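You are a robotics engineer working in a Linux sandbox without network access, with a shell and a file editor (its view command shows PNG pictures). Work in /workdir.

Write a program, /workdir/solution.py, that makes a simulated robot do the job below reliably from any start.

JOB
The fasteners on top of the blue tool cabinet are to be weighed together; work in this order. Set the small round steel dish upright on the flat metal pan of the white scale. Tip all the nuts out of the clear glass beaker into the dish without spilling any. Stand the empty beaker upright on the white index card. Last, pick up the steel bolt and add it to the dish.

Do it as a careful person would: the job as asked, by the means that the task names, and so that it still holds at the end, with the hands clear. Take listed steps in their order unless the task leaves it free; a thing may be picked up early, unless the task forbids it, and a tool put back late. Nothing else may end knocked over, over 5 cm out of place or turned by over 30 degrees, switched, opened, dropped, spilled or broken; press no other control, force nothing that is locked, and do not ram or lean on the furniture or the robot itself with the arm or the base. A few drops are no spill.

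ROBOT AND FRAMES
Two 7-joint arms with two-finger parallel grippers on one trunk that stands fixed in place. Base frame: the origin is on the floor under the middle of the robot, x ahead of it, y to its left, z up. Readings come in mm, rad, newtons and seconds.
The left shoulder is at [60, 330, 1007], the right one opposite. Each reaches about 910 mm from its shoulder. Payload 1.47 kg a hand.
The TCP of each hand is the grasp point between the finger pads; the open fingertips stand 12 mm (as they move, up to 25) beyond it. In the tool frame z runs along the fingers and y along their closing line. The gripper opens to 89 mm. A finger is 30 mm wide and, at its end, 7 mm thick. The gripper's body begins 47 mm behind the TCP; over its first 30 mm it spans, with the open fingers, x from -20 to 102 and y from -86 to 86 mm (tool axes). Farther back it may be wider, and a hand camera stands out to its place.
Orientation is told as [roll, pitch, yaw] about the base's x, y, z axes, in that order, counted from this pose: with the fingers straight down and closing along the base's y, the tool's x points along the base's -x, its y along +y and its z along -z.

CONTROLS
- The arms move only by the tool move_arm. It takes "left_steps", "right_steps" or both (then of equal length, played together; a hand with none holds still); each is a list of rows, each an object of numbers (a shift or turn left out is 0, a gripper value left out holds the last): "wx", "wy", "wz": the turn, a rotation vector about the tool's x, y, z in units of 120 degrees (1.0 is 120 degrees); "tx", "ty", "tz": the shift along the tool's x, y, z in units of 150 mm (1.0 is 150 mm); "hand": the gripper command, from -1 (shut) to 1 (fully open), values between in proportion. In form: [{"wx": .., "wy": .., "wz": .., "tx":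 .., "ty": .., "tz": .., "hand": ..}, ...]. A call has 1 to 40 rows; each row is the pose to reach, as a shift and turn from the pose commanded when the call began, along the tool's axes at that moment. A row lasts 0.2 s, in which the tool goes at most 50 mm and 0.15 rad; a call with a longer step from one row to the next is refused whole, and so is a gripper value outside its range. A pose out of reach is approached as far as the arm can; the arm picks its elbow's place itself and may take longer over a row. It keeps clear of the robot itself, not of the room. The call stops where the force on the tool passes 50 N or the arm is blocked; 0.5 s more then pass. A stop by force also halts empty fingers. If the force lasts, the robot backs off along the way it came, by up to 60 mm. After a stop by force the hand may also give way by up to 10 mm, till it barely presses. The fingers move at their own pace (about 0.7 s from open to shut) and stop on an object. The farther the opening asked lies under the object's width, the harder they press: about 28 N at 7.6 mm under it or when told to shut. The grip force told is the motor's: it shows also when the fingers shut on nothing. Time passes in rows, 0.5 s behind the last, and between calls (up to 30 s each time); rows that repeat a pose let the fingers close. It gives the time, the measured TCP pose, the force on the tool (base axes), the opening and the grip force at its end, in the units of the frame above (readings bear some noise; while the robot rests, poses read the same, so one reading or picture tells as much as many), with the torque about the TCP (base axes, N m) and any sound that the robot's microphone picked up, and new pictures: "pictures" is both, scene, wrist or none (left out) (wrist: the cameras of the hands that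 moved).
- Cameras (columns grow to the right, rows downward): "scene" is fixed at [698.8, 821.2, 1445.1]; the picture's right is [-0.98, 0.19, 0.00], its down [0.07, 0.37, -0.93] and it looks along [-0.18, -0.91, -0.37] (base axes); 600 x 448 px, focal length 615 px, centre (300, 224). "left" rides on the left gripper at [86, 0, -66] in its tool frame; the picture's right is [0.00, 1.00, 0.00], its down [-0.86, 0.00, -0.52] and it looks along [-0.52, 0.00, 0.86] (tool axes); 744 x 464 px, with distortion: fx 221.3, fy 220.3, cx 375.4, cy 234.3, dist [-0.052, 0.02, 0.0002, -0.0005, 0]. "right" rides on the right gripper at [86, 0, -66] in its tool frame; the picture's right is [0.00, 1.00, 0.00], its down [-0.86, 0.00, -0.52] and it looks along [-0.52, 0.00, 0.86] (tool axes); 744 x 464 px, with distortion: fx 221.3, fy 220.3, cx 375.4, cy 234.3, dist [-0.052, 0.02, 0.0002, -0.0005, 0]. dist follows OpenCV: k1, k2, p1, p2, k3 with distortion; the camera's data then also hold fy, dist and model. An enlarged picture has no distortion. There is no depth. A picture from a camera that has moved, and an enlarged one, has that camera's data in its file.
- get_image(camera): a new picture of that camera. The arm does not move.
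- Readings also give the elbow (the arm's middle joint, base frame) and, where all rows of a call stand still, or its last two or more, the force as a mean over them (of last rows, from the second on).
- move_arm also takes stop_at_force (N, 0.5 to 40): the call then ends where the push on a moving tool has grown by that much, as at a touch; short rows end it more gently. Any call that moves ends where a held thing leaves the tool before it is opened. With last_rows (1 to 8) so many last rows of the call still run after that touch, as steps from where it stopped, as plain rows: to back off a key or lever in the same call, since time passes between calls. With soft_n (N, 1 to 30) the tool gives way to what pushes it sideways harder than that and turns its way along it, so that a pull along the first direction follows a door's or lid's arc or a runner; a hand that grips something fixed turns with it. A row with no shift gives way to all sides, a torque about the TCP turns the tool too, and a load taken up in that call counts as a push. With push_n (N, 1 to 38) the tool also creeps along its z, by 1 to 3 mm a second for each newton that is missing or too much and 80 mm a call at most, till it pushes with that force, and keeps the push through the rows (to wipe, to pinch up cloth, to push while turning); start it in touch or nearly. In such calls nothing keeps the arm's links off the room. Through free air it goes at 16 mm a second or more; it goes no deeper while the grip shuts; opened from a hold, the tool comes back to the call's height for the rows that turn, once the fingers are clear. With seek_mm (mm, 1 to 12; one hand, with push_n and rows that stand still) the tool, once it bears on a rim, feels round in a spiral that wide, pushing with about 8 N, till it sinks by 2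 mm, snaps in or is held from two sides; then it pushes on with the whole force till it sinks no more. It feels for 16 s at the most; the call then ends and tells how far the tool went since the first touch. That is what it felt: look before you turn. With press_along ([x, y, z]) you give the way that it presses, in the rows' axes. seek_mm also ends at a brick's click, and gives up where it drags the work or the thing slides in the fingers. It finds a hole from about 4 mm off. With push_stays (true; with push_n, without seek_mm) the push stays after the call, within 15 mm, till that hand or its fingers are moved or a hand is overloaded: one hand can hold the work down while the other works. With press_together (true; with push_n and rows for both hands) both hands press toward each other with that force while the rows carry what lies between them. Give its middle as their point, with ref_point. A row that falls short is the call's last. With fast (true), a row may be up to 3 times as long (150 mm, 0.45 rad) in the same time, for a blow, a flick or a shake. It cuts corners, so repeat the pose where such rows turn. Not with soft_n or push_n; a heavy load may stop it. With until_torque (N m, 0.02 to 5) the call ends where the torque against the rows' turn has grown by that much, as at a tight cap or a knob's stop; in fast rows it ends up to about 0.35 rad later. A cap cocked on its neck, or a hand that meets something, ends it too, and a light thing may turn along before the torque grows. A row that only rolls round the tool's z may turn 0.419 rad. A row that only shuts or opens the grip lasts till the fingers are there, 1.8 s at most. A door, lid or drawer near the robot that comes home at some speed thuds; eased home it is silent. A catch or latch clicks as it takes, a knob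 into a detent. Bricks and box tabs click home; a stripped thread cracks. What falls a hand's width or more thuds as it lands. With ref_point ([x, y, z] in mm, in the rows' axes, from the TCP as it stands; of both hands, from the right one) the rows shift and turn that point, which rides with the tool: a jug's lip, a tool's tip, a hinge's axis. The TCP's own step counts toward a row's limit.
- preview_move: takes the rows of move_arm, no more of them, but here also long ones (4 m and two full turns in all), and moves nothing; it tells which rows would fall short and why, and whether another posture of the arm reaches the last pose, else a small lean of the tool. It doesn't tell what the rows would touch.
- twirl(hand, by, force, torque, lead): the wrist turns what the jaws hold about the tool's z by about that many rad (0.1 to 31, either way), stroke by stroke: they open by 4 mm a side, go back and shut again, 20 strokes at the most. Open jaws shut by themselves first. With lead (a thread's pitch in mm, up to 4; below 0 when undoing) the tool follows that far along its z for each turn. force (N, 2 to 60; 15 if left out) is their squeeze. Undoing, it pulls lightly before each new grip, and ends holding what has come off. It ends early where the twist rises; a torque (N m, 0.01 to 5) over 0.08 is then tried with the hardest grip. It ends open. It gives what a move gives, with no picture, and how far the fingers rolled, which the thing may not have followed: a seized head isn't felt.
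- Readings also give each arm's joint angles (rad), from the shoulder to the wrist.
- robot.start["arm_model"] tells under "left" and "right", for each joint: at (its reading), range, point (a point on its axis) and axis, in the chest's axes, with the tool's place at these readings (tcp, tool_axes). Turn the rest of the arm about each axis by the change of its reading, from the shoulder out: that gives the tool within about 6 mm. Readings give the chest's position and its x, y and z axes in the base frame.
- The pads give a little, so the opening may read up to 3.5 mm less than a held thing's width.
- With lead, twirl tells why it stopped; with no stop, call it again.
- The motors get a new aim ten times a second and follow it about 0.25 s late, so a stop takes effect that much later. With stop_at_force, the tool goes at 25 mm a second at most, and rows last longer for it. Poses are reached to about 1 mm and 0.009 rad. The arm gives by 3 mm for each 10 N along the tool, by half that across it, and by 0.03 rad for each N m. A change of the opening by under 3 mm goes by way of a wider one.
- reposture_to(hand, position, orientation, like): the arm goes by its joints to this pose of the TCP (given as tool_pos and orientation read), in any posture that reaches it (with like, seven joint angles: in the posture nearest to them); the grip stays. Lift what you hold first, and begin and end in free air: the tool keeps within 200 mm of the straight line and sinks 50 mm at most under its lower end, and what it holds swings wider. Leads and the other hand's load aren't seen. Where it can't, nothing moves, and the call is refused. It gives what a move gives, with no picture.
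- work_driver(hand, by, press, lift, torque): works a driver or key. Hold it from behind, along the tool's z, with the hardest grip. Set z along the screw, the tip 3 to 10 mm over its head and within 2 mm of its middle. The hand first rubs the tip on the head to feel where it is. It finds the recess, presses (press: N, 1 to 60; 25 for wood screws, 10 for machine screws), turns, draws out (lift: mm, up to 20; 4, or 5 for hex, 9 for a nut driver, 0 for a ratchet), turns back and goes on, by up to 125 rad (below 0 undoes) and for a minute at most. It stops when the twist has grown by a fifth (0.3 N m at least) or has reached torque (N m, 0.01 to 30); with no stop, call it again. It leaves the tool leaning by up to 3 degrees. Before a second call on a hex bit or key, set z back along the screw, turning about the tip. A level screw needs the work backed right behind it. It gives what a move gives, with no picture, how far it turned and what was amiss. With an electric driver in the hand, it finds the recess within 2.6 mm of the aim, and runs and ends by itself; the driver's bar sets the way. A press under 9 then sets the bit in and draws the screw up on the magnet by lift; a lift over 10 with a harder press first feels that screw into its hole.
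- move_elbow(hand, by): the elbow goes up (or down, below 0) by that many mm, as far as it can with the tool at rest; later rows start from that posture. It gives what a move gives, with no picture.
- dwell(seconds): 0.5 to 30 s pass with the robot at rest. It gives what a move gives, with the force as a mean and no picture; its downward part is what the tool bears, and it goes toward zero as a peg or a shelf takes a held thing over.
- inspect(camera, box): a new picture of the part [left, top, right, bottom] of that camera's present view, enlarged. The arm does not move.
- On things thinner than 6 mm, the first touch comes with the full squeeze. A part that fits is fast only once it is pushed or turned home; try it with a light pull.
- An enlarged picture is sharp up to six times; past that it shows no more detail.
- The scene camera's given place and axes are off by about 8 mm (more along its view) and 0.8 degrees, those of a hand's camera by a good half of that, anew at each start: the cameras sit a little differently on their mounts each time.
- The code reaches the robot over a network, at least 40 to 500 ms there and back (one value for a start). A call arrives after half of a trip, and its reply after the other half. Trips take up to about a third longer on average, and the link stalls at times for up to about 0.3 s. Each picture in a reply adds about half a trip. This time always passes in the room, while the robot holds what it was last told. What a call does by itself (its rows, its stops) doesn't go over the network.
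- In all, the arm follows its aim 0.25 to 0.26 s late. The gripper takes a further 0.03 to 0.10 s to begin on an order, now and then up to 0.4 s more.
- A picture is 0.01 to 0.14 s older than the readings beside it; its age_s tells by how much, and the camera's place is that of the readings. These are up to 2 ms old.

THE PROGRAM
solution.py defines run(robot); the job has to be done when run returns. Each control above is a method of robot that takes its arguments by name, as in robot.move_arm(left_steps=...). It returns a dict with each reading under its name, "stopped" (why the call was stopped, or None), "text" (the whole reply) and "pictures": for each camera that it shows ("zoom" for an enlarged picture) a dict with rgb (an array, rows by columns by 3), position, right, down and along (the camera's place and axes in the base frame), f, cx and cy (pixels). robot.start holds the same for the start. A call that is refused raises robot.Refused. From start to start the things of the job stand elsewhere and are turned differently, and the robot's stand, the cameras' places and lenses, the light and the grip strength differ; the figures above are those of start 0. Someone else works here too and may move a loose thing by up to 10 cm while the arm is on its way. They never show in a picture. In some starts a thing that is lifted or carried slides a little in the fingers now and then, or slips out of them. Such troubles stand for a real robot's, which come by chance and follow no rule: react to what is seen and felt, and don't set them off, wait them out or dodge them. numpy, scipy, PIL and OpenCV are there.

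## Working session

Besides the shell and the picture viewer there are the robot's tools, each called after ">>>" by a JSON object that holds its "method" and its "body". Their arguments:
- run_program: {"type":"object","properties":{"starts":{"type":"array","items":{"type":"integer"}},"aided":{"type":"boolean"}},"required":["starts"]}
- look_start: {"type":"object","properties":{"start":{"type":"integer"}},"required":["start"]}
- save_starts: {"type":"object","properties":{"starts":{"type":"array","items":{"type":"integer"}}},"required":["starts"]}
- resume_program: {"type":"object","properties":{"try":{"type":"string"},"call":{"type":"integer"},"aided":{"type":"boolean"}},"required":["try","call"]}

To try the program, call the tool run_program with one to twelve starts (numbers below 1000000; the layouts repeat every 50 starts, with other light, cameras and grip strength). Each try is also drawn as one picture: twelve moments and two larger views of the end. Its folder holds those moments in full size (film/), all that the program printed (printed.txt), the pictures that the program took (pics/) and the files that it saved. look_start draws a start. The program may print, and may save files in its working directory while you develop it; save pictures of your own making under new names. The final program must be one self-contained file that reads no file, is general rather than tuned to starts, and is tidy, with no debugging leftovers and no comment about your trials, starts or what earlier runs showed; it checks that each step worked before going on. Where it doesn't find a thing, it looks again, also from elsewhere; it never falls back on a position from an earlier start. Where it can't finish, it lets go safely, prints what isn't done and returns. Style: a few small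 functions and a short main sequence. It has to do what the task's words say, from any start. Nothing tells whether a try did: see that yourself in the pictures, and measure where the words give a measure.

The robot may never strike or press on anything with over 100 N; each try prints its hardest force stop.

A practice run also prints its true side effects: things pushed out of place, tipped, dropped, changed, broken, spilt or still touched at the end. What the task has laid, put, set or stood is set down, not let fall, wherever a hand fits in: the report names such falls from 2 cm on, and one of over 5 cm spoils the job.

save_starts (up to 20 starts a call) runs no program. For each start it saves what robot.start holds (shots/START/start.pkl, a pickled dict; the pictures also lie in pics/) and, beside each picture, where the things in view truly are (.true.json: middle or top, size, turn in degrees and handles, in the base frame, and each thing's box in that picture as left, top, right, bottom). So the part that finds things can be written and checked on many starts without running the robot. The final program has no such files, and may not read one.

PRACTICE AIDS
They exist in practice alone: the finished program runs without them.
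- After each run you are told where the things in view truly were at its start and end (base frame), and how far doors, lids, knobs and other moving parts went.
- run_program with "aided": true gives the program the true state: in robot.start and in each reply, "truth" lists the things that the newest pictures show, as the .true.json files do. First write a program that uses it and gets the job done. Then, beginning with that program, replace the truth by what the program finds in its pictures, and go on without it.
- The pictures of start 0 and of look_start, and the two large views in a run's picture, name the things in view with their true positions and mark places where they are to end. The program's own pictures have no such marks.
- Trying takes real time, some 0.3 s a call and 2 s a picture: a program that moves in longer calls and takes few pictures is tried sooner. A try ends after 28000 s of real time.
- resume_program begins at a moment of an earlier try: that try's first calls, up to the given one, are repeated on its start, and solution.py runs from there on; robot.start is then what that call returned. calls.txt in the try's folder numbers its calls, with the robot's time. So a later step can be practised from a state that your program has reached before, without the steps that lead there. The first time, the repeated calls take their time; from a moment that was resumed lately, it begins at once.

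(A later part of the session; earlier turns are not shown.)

```bash
cd /workdir && cat parts/c_paths.py parts/e_arm.py parts/f_job.py
```

```text
# ---------------------------------------------------------------- grasps and routes
# A grasp gives the tool's pose in the thing's own frame (the "hold"). A route gives the legs
# along which a held thing goes on. The last arguments of both are left to the search.

BACK_OFF = shift(z=-90)
CARRY_HEIGHT, FREE_HEIGHT, POUR_TILTS = 120, 220, (0, 40, 75, 90, 103, 118)


def dish_grasp(facing, around, slant, side):
    """Pinch the flared wall, one finger inside and just over the floor."""
    wall = turn(Z, facing + 180 + around) @ shift(DISH_RADIUS - 1, 0, DISH_HEIGHT) @ turn(Y, DISH_FLARE)
    lean = turn(Z, np.copysign(90, side)) @ turn(Y, slant) @ FINGERS_DOWN
    depth = -carry(lean, finger_points(0))[..., 2].min(-1)
    return wall @ shift(z=depth - (DISH_HEIGHT - DISH_FLOOR - 3)) @ lean, np.maximum(slant - 20, 0) * 0.3


def beaker_grasp(facing, around, slope):
    """Clasp the upper half from the side, the hand sloping down with its camera on top."""
    return turn(Z, facing + around) @ shift(-5, 0, BEAKER_HEIGHT - 33) @ turn(Y, 90 + slope) @ turn(Z, 180), 0


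def bolt_grasp(_, side, slant, lean):
    """Pinch the shank with the lowest part of the fingertips, just over the mat."""
    tips = shift(8 * np.clip(slant / 15, -1, 1), 0, -fingertip(10))
    hold = turn(Z, 180.0 * (side > 0)) @ turn(X, lean) @ turn(Y, slant) @ FINGERS_DOWN @ tips
    lowest = carry(hold, finger_points(20))[..., 2].min(-1)
    return shift(z=1 - lowest) @ hold, (slant / 10) ** 2 + (lean / 4) ** 2


def carried(world, thing):
    return raised(thing, world["cabinet"][2, 3] + CARRY_HEIGHT)


def upright(spot, hold, aim):
    """The tool's pose with the held thing upright on spot and the closing line across the heading aim."""
    return place_of(spot) @ turn(Z, aim + 90 - heading(hold[..., :3, 1])) @ hold


def delivery(world, hold, final, width, ignore, cost):
    """Over the place, down to it, and out along the fingers."""
    over = carried(world, final @ np.linalg.inv(hold)) @ hold
    return [Leg([over, final, final @ BACK_OFF], width, ignore, cost)]


def route_to_pan(chain, world, hold, aim, short):
    spot = place_of(world["pan"]) @ turn(Z, chain.bearing(world["pan"])) @ shift(-short)
    return delivery(world, hold, upright(spot, hold, chain.bearing(spot) + aim), 34, ["dish"], short * 0.3)


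def pour_pose(dish, hold, tilt, aim, twist):
    """The tool's pose with the beaker's lip low over the dish.

    aim is the heading of the fingers; twist is the angle between them and the way the beaker tips.
    """
    rise = BEAKER_HEIGHT * np.cos(np.radians(tilt)) * (1 if tilt < 90 else 0.15)
    beaker = shift(-25, 0, DISH_HEIGHT + 15 + rise) @ turn(Y, tilt) @ shift(-BEAKER_RADIUS, 0, -BEAKER_HEIGHT)
    tool = beaker @ turn(Z, twist - heading(hold[..., :3, 2])) @ hold
    return dish @ turn(Z, aim - heading(tool[..., :3, 2])) @ tool


def route_to_pour(chain, world, hold, side, first_twist, last_twist, aim):
    parts = np.interp(POUR_TILTS, (90, POUR_TILTS[-1]), (0, 1))
    twists = [np.copysign(first_twist + part * (last_twist - first_twist), side) for part in parts]
    poses = [pour_pose(world["dish"], hold, tilt, chain.bearing(world["dish"]) + aim, twist)
             for tilt, twist in zip(POUR_TILTS, twists)]
    return [Leg(poses + poses[-2::-1], 75, ["beaker"])]


def route_to_card(chain, world, hold, aim):
    final = upright(world["card"], hold, chain.bearing(world["card"]) + 180 + aim)
    return delivery(world, hold, final, OPEN, ["beaker"], 0)


def route_into_dish(chain, world, hold, aim, tip):
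    floor = world["dish"] @ shift(z=DISH_FLOOR + 25 * np.sin(np.radians(tip)))
    final = floor @ turn(Z, chain.bearing(floor)) @ turn(Y, -tip) @ upright(np.eye(4), hold, aim)
    over = carried(world, final @ np.linalg.inv(hold)) @ hold
    return [Leg([over], 20, ["bolt"], (tip / 7) ** 2), Leg([final, over], 20, ["bolt", "dish", "pan"])]


def staging(chain, world, hover):
    """A pose in free air, between the shoulder and hover, where the arm can change its posture."""
    out = (hover[..., :3, 3] - chain.shoulder)[..., :2]
    pull = out * np.minimum(520 / np.linalg.norm(out, axis=-1, keepdims=True) - 1, 0)
    return shift(*np.moveaxis(pull, -1, 0)) @ raised(hover, world["cabinet"][2, 3] + FREE_HEIGHT)


def view_pose(target, aim, slope, roll, away):
    """The fingers point at target, so that the hand's camera sees it just beyond them."""
    return place_of(target) @ turn(Z, aim) @ turn(Y, 90 + slope) @ turn(Z, 180 + roll) @ shift(z=-away)


Choice = namedtuple("Choice", "make bounds")
Handling = namedtuple("Handling", "opening held grasp routes")
TO_PAN = Choice(route_to_pan, [(-180, 180), (0, 25)])
TO_POUR = Choice(route_to_pour, [(-1, 1), (25, 80), (25, 80), (-70, 70)])
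TO_CARD = Choice(route_to_card, [(-110, 110)])
INTO_DISH = Choice(route_into_dish, [(-180, 180), (0, 35)])
HANDLING = {
    "dish": Handling(34, (3, 14), Choice(dish_grasp, [(-120, 120), (0, 50), (-1, 1)]), [TO_PAN]),
    "beaker": Handling(OPEN, (62, 80), Choice(beaker_grasp, [(-110, 110), (20, 30)]), [TO_POUR, TO_CARD]),
    "bolt": Handling(30, (6, 22), Choice(bolt_grasp, [(-1, 1), (-35, 45), (-25, 25)]), [INTO_DISH])}


def split(params, choices):
    return np.split(np.asarray(params), np.cumsum([len(choice.bounds) for choice in choices])[:-1])


def plan_pick(chain, joints, world, name):
    """The best way to take the thing such that its routes can follow: (cost, posture, hold, route parameters)."""
    handling, thing = HANDLING[name], world[name]
    choices = [handling.grasp, *handling.routes]

    def path(swivel, *params):
        grasp_params, *route_params = split(params, choices)
        hold, cost = handling.grasp.make(chain.bearing(thing), *grasp_params)
        hover = thing @ hold @ BACK_OFF
        stage = staging(chain, world, hover)
        legs = [Leg([stage, hover], handling.opening, (), cost),
                Leg([thing @ hold, carried(world, thing) @ hold], handling.opening, [name])]
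        for route, values in zip(handling.routes, route_params):
            legs += route.make(chain, world, hold, *values)
        return chain.posture(stage, swivel), legs, hold, route_params

    bounds = [(-50, 50)] + [bound for choice in choices for bound in choice.bounds]
    found = search(lambda *params: judge(chain, *path(*params)[:2], world, joints), bounds)
    if found:
        posture, _, hold, route_params = path(*found[1][:, None])
        return found[0], posture, hold[0], {route.make: values[:, 0] for route, values in zip(handling.routes, route_params)}


def plan_route(chain, joints, world, hold, route, seeds):
    """The poses of the best variant of route from the present posture."""
    def price(*params):
        return judge(chain, np.repeat(joints, len(params[0]), 0), route.make(chain, world, hold, *params), world)

    found = search(price, route.bounds, [seeds[route.make]], 120)
    if not found:
        raise Trouble("no clear way on with the thing in hand")
    seeds[route.make] = found[1]
    return [goal for leg in route.make(chain, world, hold, *found[1]) for goal in leg.goals]


def plan_view(chain, joints, world, target, wish):
    """A reachable posture for a look at target, as near as may be to the wished (aim, slope, roll, away)."""
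    def path(swivel, aim, slope, roll, away):
        pose = view_pose(target, chain.bearing(target) + aim, slope, roll, away)
        off = np.array([aim, 2 * slope, roll, away / 3]).T - np.multiply(wish, (1, 2, 1, 1 / 3))
        return chain.posture(pose, swivel), [Leg([pose], OPEN, (), (off ** 2).sum(1) / 20 + np.abs(swivel) / 10)]

    bounds = [(-40, 40), (-70, 70), (30, 85), (-90, 90), (200, 450)]
    found = search(lambda *params: judge(chain, *path(*params), world, joints), bounds, [(0, *wish)], 120)
    return path(*found[1][:, None])[0] if found else None


# ---------------------------------------------------------------- the arms

PARKED = np.array([[-0.75, -0.85, 0, 2.1, 0, 1.6, 0]])
ROW_TIME, TOUCH = 0.2, 3


class Arm:
    def __init__(self, robot, hand, readings):
        self.robot, self.hand, self.readings = robot, hand, readings
        self.chain = Chain(robot.start, hand)
        self.camera = Picture(robot.start["pictures"][hand])
        self.mount = np.linalg.inv(self.pose) @ self.camera.pose
        self.correction = np.eye(4)
        self.load = self.hold = self.seeds = None

    @property
    def pose(self):
        pose = shift(*self.readings[self.hand + "_tool_pos"])
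        pose[:3, :3] = Rotation.from_euler("xyz", self.readings[self.hand + "_orientation"]).as_matrix()
        return pose @ FINGERS_DOWN

    @property
    def joints(self):
        return np.array([self.readings[self.hand + "_joint angles"]])

    @property
    def width(self):
        return self.readings[self.hand + "_gripper_width"]

    def call(self, control, **arguments):
        reply = control(**arguments)
        self.readings.update(reply)
        if self.load and not HANDLING[self.load].held[0] < self.width < HANDLING[self.load].held[1]:
            lost, self.load = self.load, None
            raise Trouble(f"the {lost} is no longer between the fingers")
        return reply["stopped"]

    def move(self, *goals, speed=150, spin=30, width=None, feel=False):
        """Go through goals at speed mm/s and spin deg/s; with feel, end at a touch and tell whether there was one."""
        poses = [self.pose]
        for goal in goals:
            way, angle = np.linalg.norm(gap(poses[-1], goal), axis=1)
            poses += between(poses[-1], goal, int(max(way / speed, np.degrees(angle) / spin) / ROW_TIME) + 1)
        grip = {} if width is None else {"hand": 2 * width / OPEN - 1}
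        guard = {"stop_at_force": TOUCH} if feel else {}
        for first in range(1, len(poses), 40):
            steps = np.linalg.inv(poses[first - 1]) @ np.array(poses[first:first + 40])
            values = np.hstack([steps[:, :3, 3] / 150, Rotation.from_matrix(steps[:, :3, :3]).as_rotvec(True) / 120])
            rows = [dict(zip(("tx", "ty", "tz", "wx", "wy", "wz"), row), **grip) for row in values.tolist()]
            stopped = self.call(self.robot.move_arm, **{self.hand + "_steps": rows}, **guard)
            if stopped and feel and "as much as was asked" in stopped:
                return True
            if stopped:
                raise Trouble(stopped)
        way, angle = np.linalg.norm(gap(self.pose, poses[-1]), axis=1)
        if way > 9 or angle > 0.06:
            raise Trouble(f"the {self.hand} hand fell short of its goal")
        return False

    def trim(self, goal):
        """Take out the small miss that a longer move leaves."""
        if distance(self.pose, goal) > 1.5:
            self.move(goal, speed=50)

    def grip(self, width):
        self.load = None
        self.call(self.robot.move_arm, **{self.hand + "_steps": [{"hand": 2 * width / OPEN - 1}]})

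    def take_posture(self, joints):
        if np.abs(joints - self.joints).max() < 0.1:
            return
        pose = self.chain.forward(joints)[0][0]
        angles = Rotation.from_matrix((pose @ FINGERS_DOWN)[:3, :3]).as_euler("xyz")
        stopped = self.call(self.robot.reposture_to, hand=self.hand, position=pose[:3, 3].tolist(),
                            orientation=angles.tolist(), like=joints[0].tolist())
        if stopped:
            raise Trouble(stopped)

    def look(self, centre=None, radius=0):
        """An enlarged picture of what lies within radius of the pose centre, or of the whole view."""
        size = np.array(self.camera.rgb.shape[1::-1])
        low, high = np.zeros(2), size
        if centre is not None:
            self.camera.pose = self.pose @ self.mount
            corners = self.camera.project(centre[:3, 3] + grid((-radius, radius), (-radius, radius), (0, 60)))
            if np.isfinite(corners).all():
                low, high = np.clip(corners.min(0), 0, size - 120), np.clip(corners.max(0), 120, size)
        reply = self.robot.inspect(camera=self.hand, box=[int(edge) for edge in (*low, *high)])
        return Picture(reply["pictures"]["zoom"], self.correction, self.pose, self.width)


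# ---------------------------------------------------------------- the job

SURVEY_VIEWS = [(-30, 60, -45, 330), (0, 45, 0, 330), (30, 60, 45, 330), (0, 75, 0, 300)]


class Cell:
    """The robot's arms and what is known of the things: world maps a name to the pose of its foot."""

    def __init__(self, robot):
        readings = dict(robot.start)
        self.robot, self.world = robot, {}
        self.arms = [Arm(robot, hand, readings) for hand in HANDS]

    def holder(self, name):
        return next((arm for arm in self.arms if arm.load == name), None)

    def rise(self, arm):
        """Bring a hand up into free air."""
        if "cabinet" in self.world and arm.pose[2, 3] < self.world["cabinet"][2, 3] + FREE_HEIGHT - 20:
            above = raised(arm.pose, max(arm.pose[2, 3], self.world["cabinet"][2, 3] + CARRY_HEIGHT + 50))
            arm.move(staging(arm.chain, self.world, above), speed=200) if arm.pose[2, 3] > above[2, 3] - 1 else \
                arm.move(above, staging(arm.chain, self.world, above), speed=200)

    def bring(self, arm, posture):
        """Park the other arm, then give this one the posture."""
        for each in sorted(self.arms, key=lambda each: each is arm):
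            self.rise(each)
            each.take_posture(posture if each is arm else PARKED)

    def views(self, arm, target, wishes):
        """Pictures of target from the wished viewpoints."""
        for wish in wishes:
            self.rise(arm)
            posture = plan_view(arm.chain, arm.joints, self.world, target, wish)
            if posture is not None:
                self.bring(arm, posture)
                yield arm.look()

    def check(self, arm, name, reach=130):
        """Look for a thing round its last known place; tells how far it lies from there."""
        before = self.world[name]
        found = find(name, [arm.look(before, reach + 80)], self.world, before, reach)
        if found is None:
            raise Trouble(f"the {name} is not where it was")
        self.world[name] = found
        return distance(before, found)


def survey(cell):
    world = cell.world
    if "cabinet" not in world:
        world["cabinet"] = find_cabinet([arm.look() for arm in cell.arms])
    pictures = []
    for arm in cell.arms:
        taken = list(cell.views(arm, world["cabinet"] @ shift(-40), SURVEY_VIEWS))
        pictures += taken
    for name in ("pan", "dish", "beaker", "card", "bolt"):
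        found = find(name, pictures, world, world["cabinet"], 400)
        if found is None:
            raise Trouble(f"the {name} was not found")
        world[name] = found


def pick_up(cell, name):
    world, handling = cell.world, HANDLING[name]
    for arm in cell.arms:
        cell.rise(arm)
    plans = [(plan, arm) for arm in cell.arms if (plan := plan_pick(arm.chain, arm.joints, world, name))]
    if not plans:
        raise Trouble(f"no hand has a clear way to the {name}")
    (_, posture, hold, arm_seeds), arm = min(plans, key=lambda pair: pair[0][0])
    cell.bring(arm, posture)
    arm.move(world[name] @ hold @ BACK_OFF, width=handling.opening)
    if cell.check(arm, name) > 15:
        raise Trouble(f"the {name} has been moved")
    arm.move(world[name] @ hold @ BACK_OFF, world[name] @ hold @ shift(z=-55), speed=75)
    if cell.check(arm, name) > 8:
        raise Trouble(f"the {name} has been moved")
    grasp = world[name] @ hold
    if arm.move(grasp @ shift(z=-8), speed=25, feel=True):
        arm.move(grasp @ BACK_OFF, speed=75)
        raise Trouble(f"the fingers met something on their way to the {name}")
    if name == "bolt":
        arm.move(shift(z=-5) @ grasp, speed=10, feel=True)
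        arm.move(shift(z=1) @ arm.pose)
    else:
        arm.move(grasp, speed=15, feel=True)
    cell.check(arm, name)
    arm.grip(0)
    if not handling.held[0] < arm.width < handling.held[1]:
        arm.grip(handling.opening)
        arm.move(grasp @ BACK_OFF, speed=75)
        raise Trouble(f"the fingers missed the {name}")
    arm.load, arm.hold, arm.seeds = name, hold, arm_seeds
    arm.move(shift(z=20) @ grasp, speed=40)
    arm.look()
    arm.move(carried(world, world[name]) @ hold, speed=80)
    return arm


def route(cell, arm, choice):
    return plan_route(arm.chain, arm.joints, cell.world, arm.hold, choice, arm.seeds)


def lower(arm, final):
    """Set the held thing down by touch."""
    if arm.pose[2, 3] > final[2, 3] + 28:
        arm.move(shift(z=25) @ final, speed=60)
    if not arm.move(shift(z=-20) @ final, speed=12, feel=True):
        raise Trouble(f"the {arm.load} met no support")


def set_dish_on_scale(cell):
    arm = cell.holder("dish") or pick_up(cell, "dish")
    over, final, out = route(cell, arm, TO_PAN)
    arm.move(over, speed=100)
    if cell.check(arm, "pan") > 10:
        raise Trouble("the scale has been moved")
    lower(arm, final)
    cell.world["dish"] = place_of(final @ np.linalg.inv(arm.hold))
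    arm.grip(30)
    arm.move(arm.pose @ BACK_OFF, speed=75)
    cell.check(arm, "dish")


def pour_nuts(cell):
    arm = cell.holder("beaker") or pick_up(cell, "beaker")
    poses = route(cell, arm, TO_POUR)
    arm.move(poses[0], speed=100)
    arm.look()
    arm.move(poses[1])
    arm.look()
    arm.move(poses[2])
    if cell.check(arm, "dish") > 8:
        arm.move(poses[1], poses[0])
        raise Trouble("the dish has been moved")
    arm.move(poses[3], spin=15)
    arm.move(poses[4], spin=4)
    arm.move(poses[5], spin=10)
    arm.look()
    arm.move(*poses[6:9])
    arm.look()
    arm.move(*poses[9:])


def stand_beaker_on_card(cell):
    arm = cell.holder("beaker") or pick_up(cell, "beaker")
    over, final, out = route(cell, arm, TO_CARD)
    back = final[:3, 2] * (1, 1, 0) * -130
    arm.move(shift(*back) @ over, speed=100)
    if cell.check(arm, "card") > 3:
        over, final, out = route(cell, arm, TO_CARD)
    arm.move(over, shift(z=25) @ final, speed=75)
    if cell.check(arm, "card") > 8:
        arm.move(over)
        raise Trouble("the card has been moved")
    lower(arm, final)
    cell.world["beaker"] = place_of(cell.world["card"])
    arm.grip(OPEN)
    arm.move(arm.pose @ BACK_OFF, speed=75)
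    cell.check(arm, "beaker")


def add_bolt(cell):
    arm = cell.holder("bolt") or pick_up(cell, "bolt")
    over, final, _ = route(cell, arm, INTO_DISH)
    arm.move(over, speed=100)
    if cell.check(arm, "dish") > 8:
        raise Trouble("the dish has been moved")
    lower(arm, final)
    arm.grip(24)
    arm.move(shift(z=60) @ arm.pose, speed=75)
    cell.check(arm, "dish")
    cell.rise(arm)
    arm.look()


def attempt(cell, step):
    for _ in range(5):
        try:
            step(cell)
            return True
        except (Trouble, cell.robot.Refused) as trouble:
            print("Trying again:", trouble)
            recover(cell)
    return False


def run(robot):
    cell = Cell(robot)
    for step in (survey, set_dish_on_scale, pour_nuts, stand_beaker_on_card, add_bolt):
        if not attempt(cell, step):
            print("Not done:", step.__name__)
            break
```

```bash
cd /workdir && cat parts/d_vision.py; cat dev/g_log.py dev/d_stub.py dev/mk_aided.sh dev/lab.py dev/show.py
```

```text
# ---------------------------------------------------------------- pictures

CAMERA_SPREAD, FAINT_EDGE = (3, 3, 5, 0.4, 0.4, 0.4), 0.012


def sample(image, pixels):
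    """The image's values at pixels; zero outside it."""
    flat = np.nan_to_num(pixels, nan=-9).astype(np.float32).reshape(-1, pixels.shape[-2], 2)
    return cv2.remap(image, flat, None, cv2.INTER_LINEAR).reshape(pixels.shape[:-1] + image.shape[2:])


def blur(image, sigma):
    return cv2.GaussianBlur(image, (0, 0), sigma)


def nudge(values):
    """The pose of a shift and a rotation vector in degrees."""
    return shift(*np.moveaxis(values[..., :3], -1, 0)) @ turn(values[..., 3:], 1.0)


def gripper_hulls(width):
    """Convex pieces, in tool axes, of what a hand's camera sees of its own gripper."""
    tip, hulls = fingertip(width), [grid((-24, 32), (-52, 52), (-47, -60))]
    for side in (-1, 1):
        hulls.append(grid((-16, 16), side * (width / 2 + np.array([0, 9])), (tip - 2, tip - 42)))
        hulls.append(np.vstack([grid((-17, 17), side * (width / 2 + np.array([0, 25])), (tip - 37, tip - 56)),
                                grid((-17, 17), side * np.array([15, 60]), [-72])]))
    return hulls


class Camera:
    """A pinhole camera. The correction of its told pose is shared by all pictures of one hand."""

    def __init__(self, data, correction):
        self.focal, self.centre = data["f"], np.array([data["cx"], data["cy"]])
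        axes = Rotation.from_matrix(np.transpose([data["right"], data["down"], data["along"]]))
        self.told, self.correction = shift(*data["position"]) @ turn(axes.as_rotvec(True), 1.0), correction

    @property
    def pose(self):
        return self.told @ self.correction

    def project(self, points):
        local = carry(np.linalg.inv(self.pose), points)
        return self.centre + self.focal * local[..., :2] / np.where(local[..., 2:] > 5, local[..., 2:], np.nan)


class Picture(Camera):
    """An undistorted picture. free marks what is not hidden; edges holds the doubled direction of its edges."""

    def __init__(self, data, correction, hidden=()):
        super().__init__(data, correction)
        self.rgb, self.free = data["rgb"], np.ones(data["rgb"].shape[:2], np.float32)
        self.free = self.without(hidden)
        gray = blur(self.rgb.mean(2, dtype=np.float32), 0.7) + 15
        dx, dy = (cv2.Sobel(gray, -1, *order, scale=1 / 8) for order in ((1, 0), (0, 1)))
        energy = blur(dx * dx + dy * dy, 1)
        energy += 2 * np.median(energy) + (FAINT_EDGE * blur(gray, 3)) ** 2
        self.edges = blur(np.dstack([dx * dx - dy * dy, 2 * dx * dy]), 1) / energy[..., None]

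    def without(self, hulls):
        """The free part of the picture, less the silhouettes of the convex hulls."""
        free = self.free.copy()
        for pixels in map(self.project, hulls):
            pixels = np.clip(pixels[np.isfinite(pixels[:, 0])], -9999, 9999).astype(np.int32)
            if len(pixels):
                cv2.fillConvexPoly(free, cv2.convexHull(pixels), 0)
                cv2.polylines(free, [cv2.convexHull(pixels)], True, 0, 5)
        return free


def matched_rays(pictures):
    """For each two pictures, the rays to the features that both show."""
    sift, features = cv2.SIFT_create(1500, contrastThreshold=0.01, enable_precise_upscale=True), []
    for picture in pictures:
        spots, looks = sift.detectAndCompute(picture.rgb, np.uint8(picture.free))
        if len(spots) > 10:
            rays = (np.array([spot.pt for spot in spots]) - picture.centre) / picture.focal
            features.append((picture, np.c_[rays, np.ones(len(rays))], np.sqrt(looks / looks.sum(1, keepdims=True))))
    for (a, rays_a, looks_a), (b, rays_b, looks_b) in combinations(features, 2):
        sure = [best for best, second in cv2.BFMatcher().knnMatch(looks_a, looks_b, 2)
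                if best.distance < 0.75 * second.distance]
        if sure and distance(a.told, b.told) > 40:
            yield a, b, rays_a[[match.queryIdx for match in sure]], rays_b[[match.trainIdx for match in sure]]


def ray_misses(a, b, rays_a, rays_b):
    """By how many pixels the matched rays of two pictures miss each other."""
    relative = np.linalg.inv(a.pose) @ b.pose
    essential = np.cross(relative[:3, 3], relative[:3, :3].T).T
    lines_a, lines_b = rays_b @ essential.T, rays_a @ essential
    slopes = np.hstack([lines_a[:, :2] / a.focal, lines_b[:, :2] / b.focal])
    return (rays_a * lines_a).sum(1) / np.linalg.norm(slopes, axis=1)


def calibrate(pictures, corrections):
    """Set the cameras' corrections such that the rays to matched features meet."""
    def misses(values, pairs):
        for correction, change in zip(corrections, nudge(values.reshape(-1, 6) * CAMERA_SPREAD)):
            correction[:] = change
        return np.concatenate([0.3 * values] + [ray_misses(*pair) for pair in pairs])

    matches, values = list(matched_rays(pictures)), np.zeros(6 * len(corrections))
    for limit in (12, 2, 1):
        near = [np.abs(ray_misses(*pair)) < limit for pair in matches]
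        pairs = [(a, b, rays_a[keep], rays_b[keep]) for (a, b, rays_a, rays_b), keep in zip(matches, near)]
        values = least_squares(misses, values, args=(pairs,), loss="soft_l1", f_scale=0.3).x
        misses(values, [])


# ---------------------------------------------------------------- outlines
# An outline is a pair of point sets: points on a thing's edges, and the same a little farther along them.

def ring(radius, height, count):
    angles = np.arange(count) * 360 / count
    return np.stack([turn(Z, angles + ahead)[:, :3, 0] * radius + Z * height for ahead in (0, 1)])


def line(start, end, count):
    parts = np.linspace(0.08, 0.92, count)[:, None]
    return np.stack([start + (parts + ahead) * np.subtract(end, start) for ahead in (0, 0.005)])


def rectangle(middle, size, count):
    corners = np.array([(-1, -1, 0), (1, -1, 0), (1, 1, 0), (-1, 1, 0)]) * (*size, 0) / 2 + middle
    return np.hstack([line(corners[k - 1], corners[k], count) for k in range(4)])


OUTLINES = {
    "cabinet": np.hstack([rectangle((0, 0, 10), CABINET, 25), rectangle((0, 0, 12), np.subtract(CABINET, 18), 25)]),
    "pan": np.hstack([rectangle((0, 0, -2), PAN, 12), rectangle((150, -40, -15), (31, 110), 3),
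                      line((177, -129, -17), (177, 129, -17), 12)]),
    "dish": np.hstack([ring(74.7, 41.5, 56), ring(63.5, 12, 28)]),
    "beaker": np.hstack([ring(34.4, 94, 48), ring(33.1, -1, 24)]),
    "card": rectangle((0, 0, 2), CARD, 12)}


def agreement(pictures, outline, poses, slack=0.3):
    """For each pose, how well the outline lies on the pictures' edges, give or take slack pixels; 1 at best."""
    total = seen = 0
    for picture in pictures:
        pixels, ahead = (picture.project(carry(poses, points)) for points in outline)
        x, y = np.moveaxis(np.nan_to_num(ahead - pixels, nan=1), -1, 0)
        edges, free = sample(blur(picture.edges, slack), pixels), sample(picture.free, pixels)
        across = (edges[..., 0] * (y * y - x * x) - edges[..., 1] * 2 * x * y) / (x * x + y * y + 1e-9)
        total, seen = total + (free * across).mean(-1), seen + free.mean(-1)
    return total / np.maximum(seen, 0.6 * len(pictures) ** 0.7)


def settle(pictures, outline, pose, spread, count=200):
    """The score and pose of the outline's best fit near pose; spread tells how far it may be shifted and turned."""
    random = np.random.default_rng(0)
    values = random.normal(size=(5 * count, 6))
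    for slack in (3, 2, 1.5, 1, 1, 1):
        scores = agreement(pictures, outline, pose @ nudge(values * spread), slack) - 0.002 * (values ** 2).sum(1)
        best = values[np.argsort(-scores)[:count // 10]]
        values = random.multivariate_normal(best.mean(0), 1.5 * np.cov(best.T), count)
    pose = pose @ nudge(best.mean(0) * spread)
    return agreement(pictures, outline, pose[None])[0], pose


# ---------------------------------------------------------------- patches
# A patch is a rectangle that stands out from its border in a view from straight above.

def inside(points, pose, size):
    return (np.abs((points - pose[:3, 3]) @ pose[:3, :2]) < np.divide(size, 2)).all(-1)


def lattice(centre, reach, step):
    """A square of level points round the place of centre."""
    steps = np.arange(-(reach // step), reach // step + 1) * step
    return grid(steps, steps, [0]).reshape(len(steps), -1, 3) + centre[:3, 3]


def top_view(pictures, points, verdict, hulls, wanted):
    """The pictures' joint verdict on each wanted point, from -1 to 1; zero where none sees it."""
    total = seen = np.zeros(points.shape[:2], np.float32)
    for picture in pictures:
        pixels = picture.project(points)
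        free = (sample(picture.without(hulls), pixels) > 0.99) & wanted
        if free.any():
            light = np.log(sample(picture.rgb, pixels) + np.float32(15))
            total, seen = total + free * np.clip(verdict(light, free), -1, 1), seen + free
    return total / np.maximum(seen, 1)


def mat_not_rim(light, free):
    colour = light[..., 2] - light[..., 0]
    blue = np.clip((colour - np.median(colour[free]) - 0.1) / 0.2, 0, 1)
    dark = np.clip((np.percentile(light[free], 70) - 0.6 - light.mean(-1)) / 0.3, 0, 1)
    return (1 - blue) * dark - blue


def lighter_than_mat(by):
    return lambda light, free: (light.mean(-1) - np.percentile(light.mean(-1)[free], 20) - by) / 0.2


Patch = namedtuple("Patch", "size border height step verdict")
PATCHES = {
    "cabinet": Patch(np.subtract(CABINET, 20), 10, CABINET_LIP, 6, mat_not_rim),
    "pan": Patch((290, 262), 20, 50, 5, lighter_than_mat(0.5)),
    "card": Patch(CARD, 8, 2, 3, lighter_than_mat(0.8)),
    "bolt": Patch((BOLT_LENGTH, 11), 7, 6, 2, lighter_than_mat(0.45))}


def best_patch(field, points, patch, yaws):
    """The score and pose of the rectangle that best holds the field's high values, with low ones along its border."""
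    step = points[1, 0, 0] - points[0, 0, 0]
    local, best = lattice(np.eye(4), np.hypot(*patch.size) / 2 + 1.5 * patch.border, step), (-1, None)
    for yaw in yaws:
        beyond = (np.abs(local @ turn(Z, yaw)[:3, :2]) - np.divide(patch.size, 2)).max(-1)
        core, wide = (np.clip(0.5 - (beyond - margin) / step, 0, 1) for margin in (0, patch.border))
        kernel = (core / core.sum() - (wide - core) / (wide - core).sum()) / 2
        scores = cv2.filter2D(field, -1, kernel, borderType=cv2.BORDER_CONSTANT)
        peak = np.unravel_index(scores.argmax(), scores.shape)
        if scores[peak] > best[0]:
            best = scores[peak], shift(*points[peak]) @ turn(Z, yaw)
    return best


def find_patch(patch, pictures, near, reach, hulls=(), cabinet=None):
    """The score and pose of the patch on the level of near, sought coarsely and then finely."""
    radius = np.hypot(*patch.size) / 2 + patch.border
    yaw_step, pose = np.degrees(2 * patch.step / radius), near @ shift(z=patch.height)
    for step, yaws in ((patch.step, np.arange(0, 180, yaw_step)), (patch.step / 2, np.linspace(-1, 1, 9) * yaw_step)):
        points = lattice(pose, reach + radius, step)
        wanted = cabinet is None or inside(points, cabinet, np.subtract(CABINET, 22))
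        field = top_view(pictures, points, patch.verdict, hulls, wanted)
        score, pose = best_patch(field, points, patch, heading(pose[:3, 0]) + yaws)
        reach = 10 * patch.step
    return score, pose @ shift(z=-patch.height)


# ---------------------------------------------------------------- finding the things

def hull(name, pose):
    """Points whose convex hull holds the thing."""
    if name in ("dish", "beaker"):
        radius, height = (DISH_RADIUS + 4, DISH_HEIGHT) if name == "dish" else (BEAKER_RADIUS + 3, BEAKER_HEIGHT)
        return carry(pose, np.vstack([ring(radius, 0, 16)[0], ring(radius, height, 16)[0]]))
    size, middle = {"pan": ((*SCALE, PAN_HEIGHT), (PAN_TO_SCALE, 0, -PAN_HEIGHT / 2)), "card": ((*CARD, 2), Z)}[name]
    return carry(pose, grid(*np.outer(np.add(size, (6, 6, 0)), (-0.5, 0.5))) + middle)


def hulls_of(world, *names):
    return [hull(name, world[name]) for name in names if name in world]


def level(size):
    return size, size, 0, 0, 0, 0


def seek_cabinet(pictures, world, near, reach):
    score, pose = find_patch(PATCHES["cabinet"], pictures, near, reach)
    pose = pose @ turn(Z, 180.0 * (pose[:2, 0] @ pose[:2, 3] < 0))
    return score, settle(pictures, OUTLINES["cabinet"], pose, (4, 4, 0, 0, 0, 0.5))[1]


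def seek_pan(pictures, world, near, reach):
    cabinet = world["cabinet"]
    body = find_patch(PATCHES["pan"], pictures, raised(near, cabinet[2, 3]), reach, (), cabinet)[1]
    poses = [body @ turn(Z, yaw) @ shift(-PAN_TO_SCALE, 0, PAN_HEIGHT) for yaw in (0, 90, 180, 270)]
    return max((settle(pictures, OUTLINES["pan"], pose, (10, 10, 0, 0, 0, 1.5), 100) for pose in poses), key=first)


def seek_round(name, pictures, world, near, reach):
    spots = lattice(raised(near, world["cabinet"][2, 3]), reach, 2 + reach / 130).reshape(-1, 3)
    spots = spots[inside(spots, world["cabinet"], np.subtract(CABINET, 60))]
    spots[inside(spots, world["pan"], PAN), 2] = world["pan"][2, 3]
    poses = shift(*spots.T)
    scores = agreement(pictures, OUTLINES[name][:, ::2], poses, 1.5)
    return settle(pictures, OUTLINES[name], poses[scores.argmax()], level(2), 100)


def seek_card(pictures, world, near, reach):
    pose = find_patch(PATCHES["card"], pictures, near, reach, hulls_of(world, "pan", "dish"), world["cabinet"])[1]
    return settle(pictures, OUTLINES["card"], pose, (2, 2, 0, 0, 0, 1.5), 100)


def seek_bolt(pictures, world, near, reach):
    hulls = hulls_of(world, "pan", "dish", "beaker", "card")
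    return find_patch(PATCHES["bolt"], pictures, near, reach, hulls, world["cabinet"])


def first(pair):
    return pair[0]


SEEKERS = {"cabinet": seek_cabinet, "pan": seek_pan, "dish": partial(seek_round, "dish"),
           "beaker": partial(seek_round, "beaker"), "card": seek_card, "bolt": seek_bolt}


def see_hold(picture, name, tool, hold):
    """The score and the hold in which the picture shows the thing between the fingers."""
    spread = {"dish": (5, 3, 5, 3, 7, 3), "beaker": (4, 1, 4, 1, 7, 1)}[name]
    score, seeming = settle([picture], carry(np.linalg.inv(hold), OUTLINES[name]), tool, spread, 600)
    return score, hold @ np.linalg.inv(seeming) @ tool

# ======== development only ========
import pickle
np.set_printoptions(precision=1,suppress=True,linewidth=220)
LOG=[]; TRUTH={}
import builtins
_TR=open('trace.txt','w')
def _t(*a): builtins.print(*a,file=_TR,flush=True)
def print(*a): builtins.print(*a); _t('>>>',*a)
NAMES={'steel parts dish':'dish','lab beaker':'beaker','card':'card','bolt':'bolt','bench scale pan':'pan'}
def _truth(r):
    nuts=[]
    for t in r.get('truth') or []:
        n=NAMES.get(t['name'])
        if t['name']=='nut': nuts.append([int(v) for v in t['centre']])
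        if n:
            c=t.get('centre') or t['top']; o=TRUTH.get(n)
            if o and (np.linalg.norm(np.subtract(c,o.get('centre') or o['top']))>2.5 or abs(t.get('tilt',0)-o.get('tilt',0))>2): _t('      ~',n,[int(v) for v in c],'yaw',t['yaw'],'tilt',t.get('tilt'))
            TRUTH[n]=t
    if nuts and nuts!=TRUTH.get('nuts'):
        TRUTH['nuts']=nuts
        if r.get('pictures'): _t('      ~ nuts',nuts)
class _Spy:
    def __init__(s,robot): s._r=robot; s.start=robot.start; s.Refused=robot.Refused; s.n=0; s.last=dict(robot.start); _truth(robot.start)
    def __getattr__(s,k):
        f=getattr(s._r,k)
        def g(**kw):
            import sys
            fr=sys._getframe(1); names=[]
            while fr and fr.f_code.co_name!='run': names.append(fr.f_code.co_name); fr=fr.f_back
            tag='/'.join(n for n in names[::-1] if n not in('call','attempt','<listcomp>','<genexpr>'))
            s.n+=1
            r=f(**kw); s.last.update(r)
            h=kw.get('hand') or kw.get('camera') or ('left' if 'left_steps' in kw else 'right')
            if k in('inspect','get_image'):
                p=list(r['pictures'].values())[0]
                pose=shift(*s.last[h+'_tool_pos']) if h!='scene' else np.eye(4)
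                if h!='scene': pose[:3,:3]=Rotation.from_euler('xyz',s.last[h+'_orientation']).as_matrix(); pose=pose@FINGERS_DOWN
                _truth(r)
                LOG.append(dict(call=s.n,tag=tag,cam=h,pic=p,tool=pose,w=s.last.get(h+'_gripper_width'),truth=dict(TRUTH),clock=s.last['clock']))
                _t(f"#{s.n} pic{len(LOG)-1} {tag} {h} f={p['f']:.0f}")
            else:
                extra=[l for l in r['text'].split('\n') if not l.startswith(('left_','right_','chest','clock','left joints','right joints','stopped in row'))]
                st=r['stopped'] and ('TOUCH' if 'as much as was asked' in r['stopped'] else 'STOPPED '+r['stopped'])
                _t(f"#{s.n} {r.get('clock')} {tag} {h[0]} {r.get(h+'_tool_pos')} F {r.get(h+'_contact_force')} w {r.get(h+'_gripper_width')} q {np.round(r.get(h+'_joint angles',[]),1).tolist()} {st or ''} {extra or ''}")
                if st and st!='TOUCH' or extra: builtins.print(s.n,tag,st,extra)
                _truth(r)
            return r
        return g
_run=run
def run(robot):
    try: _run(_Spy(robot))
    finally:
        for e in LOG: e['pic']=dict(e['pic'],rgb=cv2.imencode('.png',e['pic']['rgb'])[1])
        pickle.dump(robot.start.get('arm_model'),open('model.pkl','wb'))
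        pickle.dump(LOG,open('log.pkl','wb'))

class Picture:
    def __init__(self, data, correction=np.eye(4), tool=None, width=OPEN):
        self.rgb, self.focal, self.centre = data["rgb"], data["f"], np.array([data["cx"], data["cy"]])
        pose = shift(*data["position"])
        pose[:3, :3] = Rotation.from_matrix(np.transpose([data["right"], data["down"], data["along"]])).as_matrix()
        self.pose, self.tool, self.width = pose @ correction, tool, width

    def project(self, points):
        local = (points - self.pose[:3, 3]) @ self.pose[:3, :3]
        depth = np.where(local[..., 2:] > 5, local[..., 2:], np.nan)
        return self.centre + self.focal * local[..., :2] / depth

NAMES={'steel parts dish':'dish','lab beaker':'beaker','card':'card','bolt':'bolt','bench scale pan':'pan'}
def find(name, pictures, world, near, reach):
    LOG[-1].setdefault('finds',[]).append(dict(name=name,n=len(pictures),world=dict(world),near=near,reach=reach))
    t=TRUTH.get(name)
    if t is None: return None
    c=t.get('centre') or t['top']
    z={'card':960,'pan':1030}.get(name) or t['foot_top_z'][0]
    return shift(c[0],c[1],z)@turn(Z,{'dish':0,'beaker':0,'pan':t['yaw']+90}.get(name,t['yaw']))
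CABS=[(612,20,0),(662,70,0),(612,-30,0),(662,-30,0)]
def find_cabinet(pictures):
    p=TRUTH['pan']
    if abs(p['yaw']+90)>5: return shift(500,-415,960)@turn(Z,-45)
    im=pictures[0]; best=None
    for x in (612,662):
      for y in (-30,20,70):
        pts=np.array([(x+sx*221,y+v,972) for sx in(-1,) for v in range(-320,320,10)]+[(x+u,y+sy*326,972) for sy in(-1,1) for u in range(-220,220,10)],float)
        sc=0
        for im in pictures:
            uv=im.project(pts).round().astype(int); ok=(uv>=0).all(1)&(uv[:,0]<im.rgb.shape[1])&(uv[:,1]<im.rgb.shape[0]); c=im.rgb[uv[ok,1],uv[ok,0]].astype(float)
            sc+=((c[:,2]-c[:,0])>20).sum()
        if best is None or sc>best[0]: best=(sc,x,y)
    pass
    return shift(best[1],best[2],960)
def recover(cell):
    for arm in cell.arms:
        if not arm.load and arm.pose[2,3]<1150:
            arm.look()
            arm.move(shift(z=15)@arm.pose,width=OPEN if arm.width>40 else 34,speed=50)
            cell.rise(arm); arm.look()
    for n in ('pan','dish','beaker','card','bolt'):
        if not cell.holder(n): cell.world[n]=find(n,[],cell.world,None,0)
cd /workdir; cat parts/a_geometry.py parts/b_plan.py parts/c_paths.py dev/d_stub.py parts/e_arm.py parts/f_job.py dev/g_log.py > solution.py
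import sys,pickle,glob,os,time,re
sys.path.insert(0,'/workdir/dev')
for f in os.environ.get('PARTS','a_geometry b_plan').split(): exec(open(f'/workdir/parts/{f}.py').read())
np.set_printoptions(precision=1,suppress=True,linewidth=200)
from show import load,rgb,sheet
RUNS=sorted(os.path.basename(os.path.dirname(p)) for p in glob.glob('/workdir/runs/*/log.pkl') if not re.search('/00[34]_',p))
def data(e): return dict(e['pic'],rgb=rgb(e))
def true_pose(e,name):
    t=e['truth'].get(name)
    if t is None: return None
    c=t.get('centre') or t['top']
    z={'card':960,'pan':1030}.get(name) or t['foot_top_z'][0]
    return shift(c[0],c[1],z)@turn(Z,{'dish':0,'beaker':0,'pan':t['yaw']+90}.get(name,t['yaw']))
import sys,pickle,cv2,numpy as np
def load(run):
    L=pickle.load(open(f'/workdir/runs/{run}/log.pkl','rb'))
    return L
def rgb(e):
    r=e['pic']['rgb']
    return r if r.ndim==3 else cv2.imdecode(r,1)
def sheet(ims,cols,w,out='/tmp/m.png',labels=None):
    ims=[cv2.resize(i,(w,int(i.shape[0]*w/i.shape[1])),interpolation=cv2.INTER_AREA) for i in ims]
    h=max(i.shape[0] for i in ims)
    S=np.zeros((h*((len(ims)+cols-1)//cols),w*cols,3),np.uint8)
    for k,i in enumerate(ims):
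        i=i.copy()
        if labels: cv2.putText(i,labels[k],(3,14),0,0.45,(255,255,0),1)
        S[h*(k//cols):h*(k//cols)+i.shape[0],w*(k%cols):w*(k%cols+1)]=i
    cv2.imwrite(out,S[...,::-1])
if __name__=='__main__':
    L=load(sys.argv[1]); idx=eval(sys.argv[4])
    sheet([rgb(L[i]) for i in idx],int(sys.argv[2]),int(sys.argv[3]),labels=[f"{i} {L[i]['cam'][0]} {L[i]['tag'][:30]} {rgb(L[i]).shape[:2]}" for i in idx])
```

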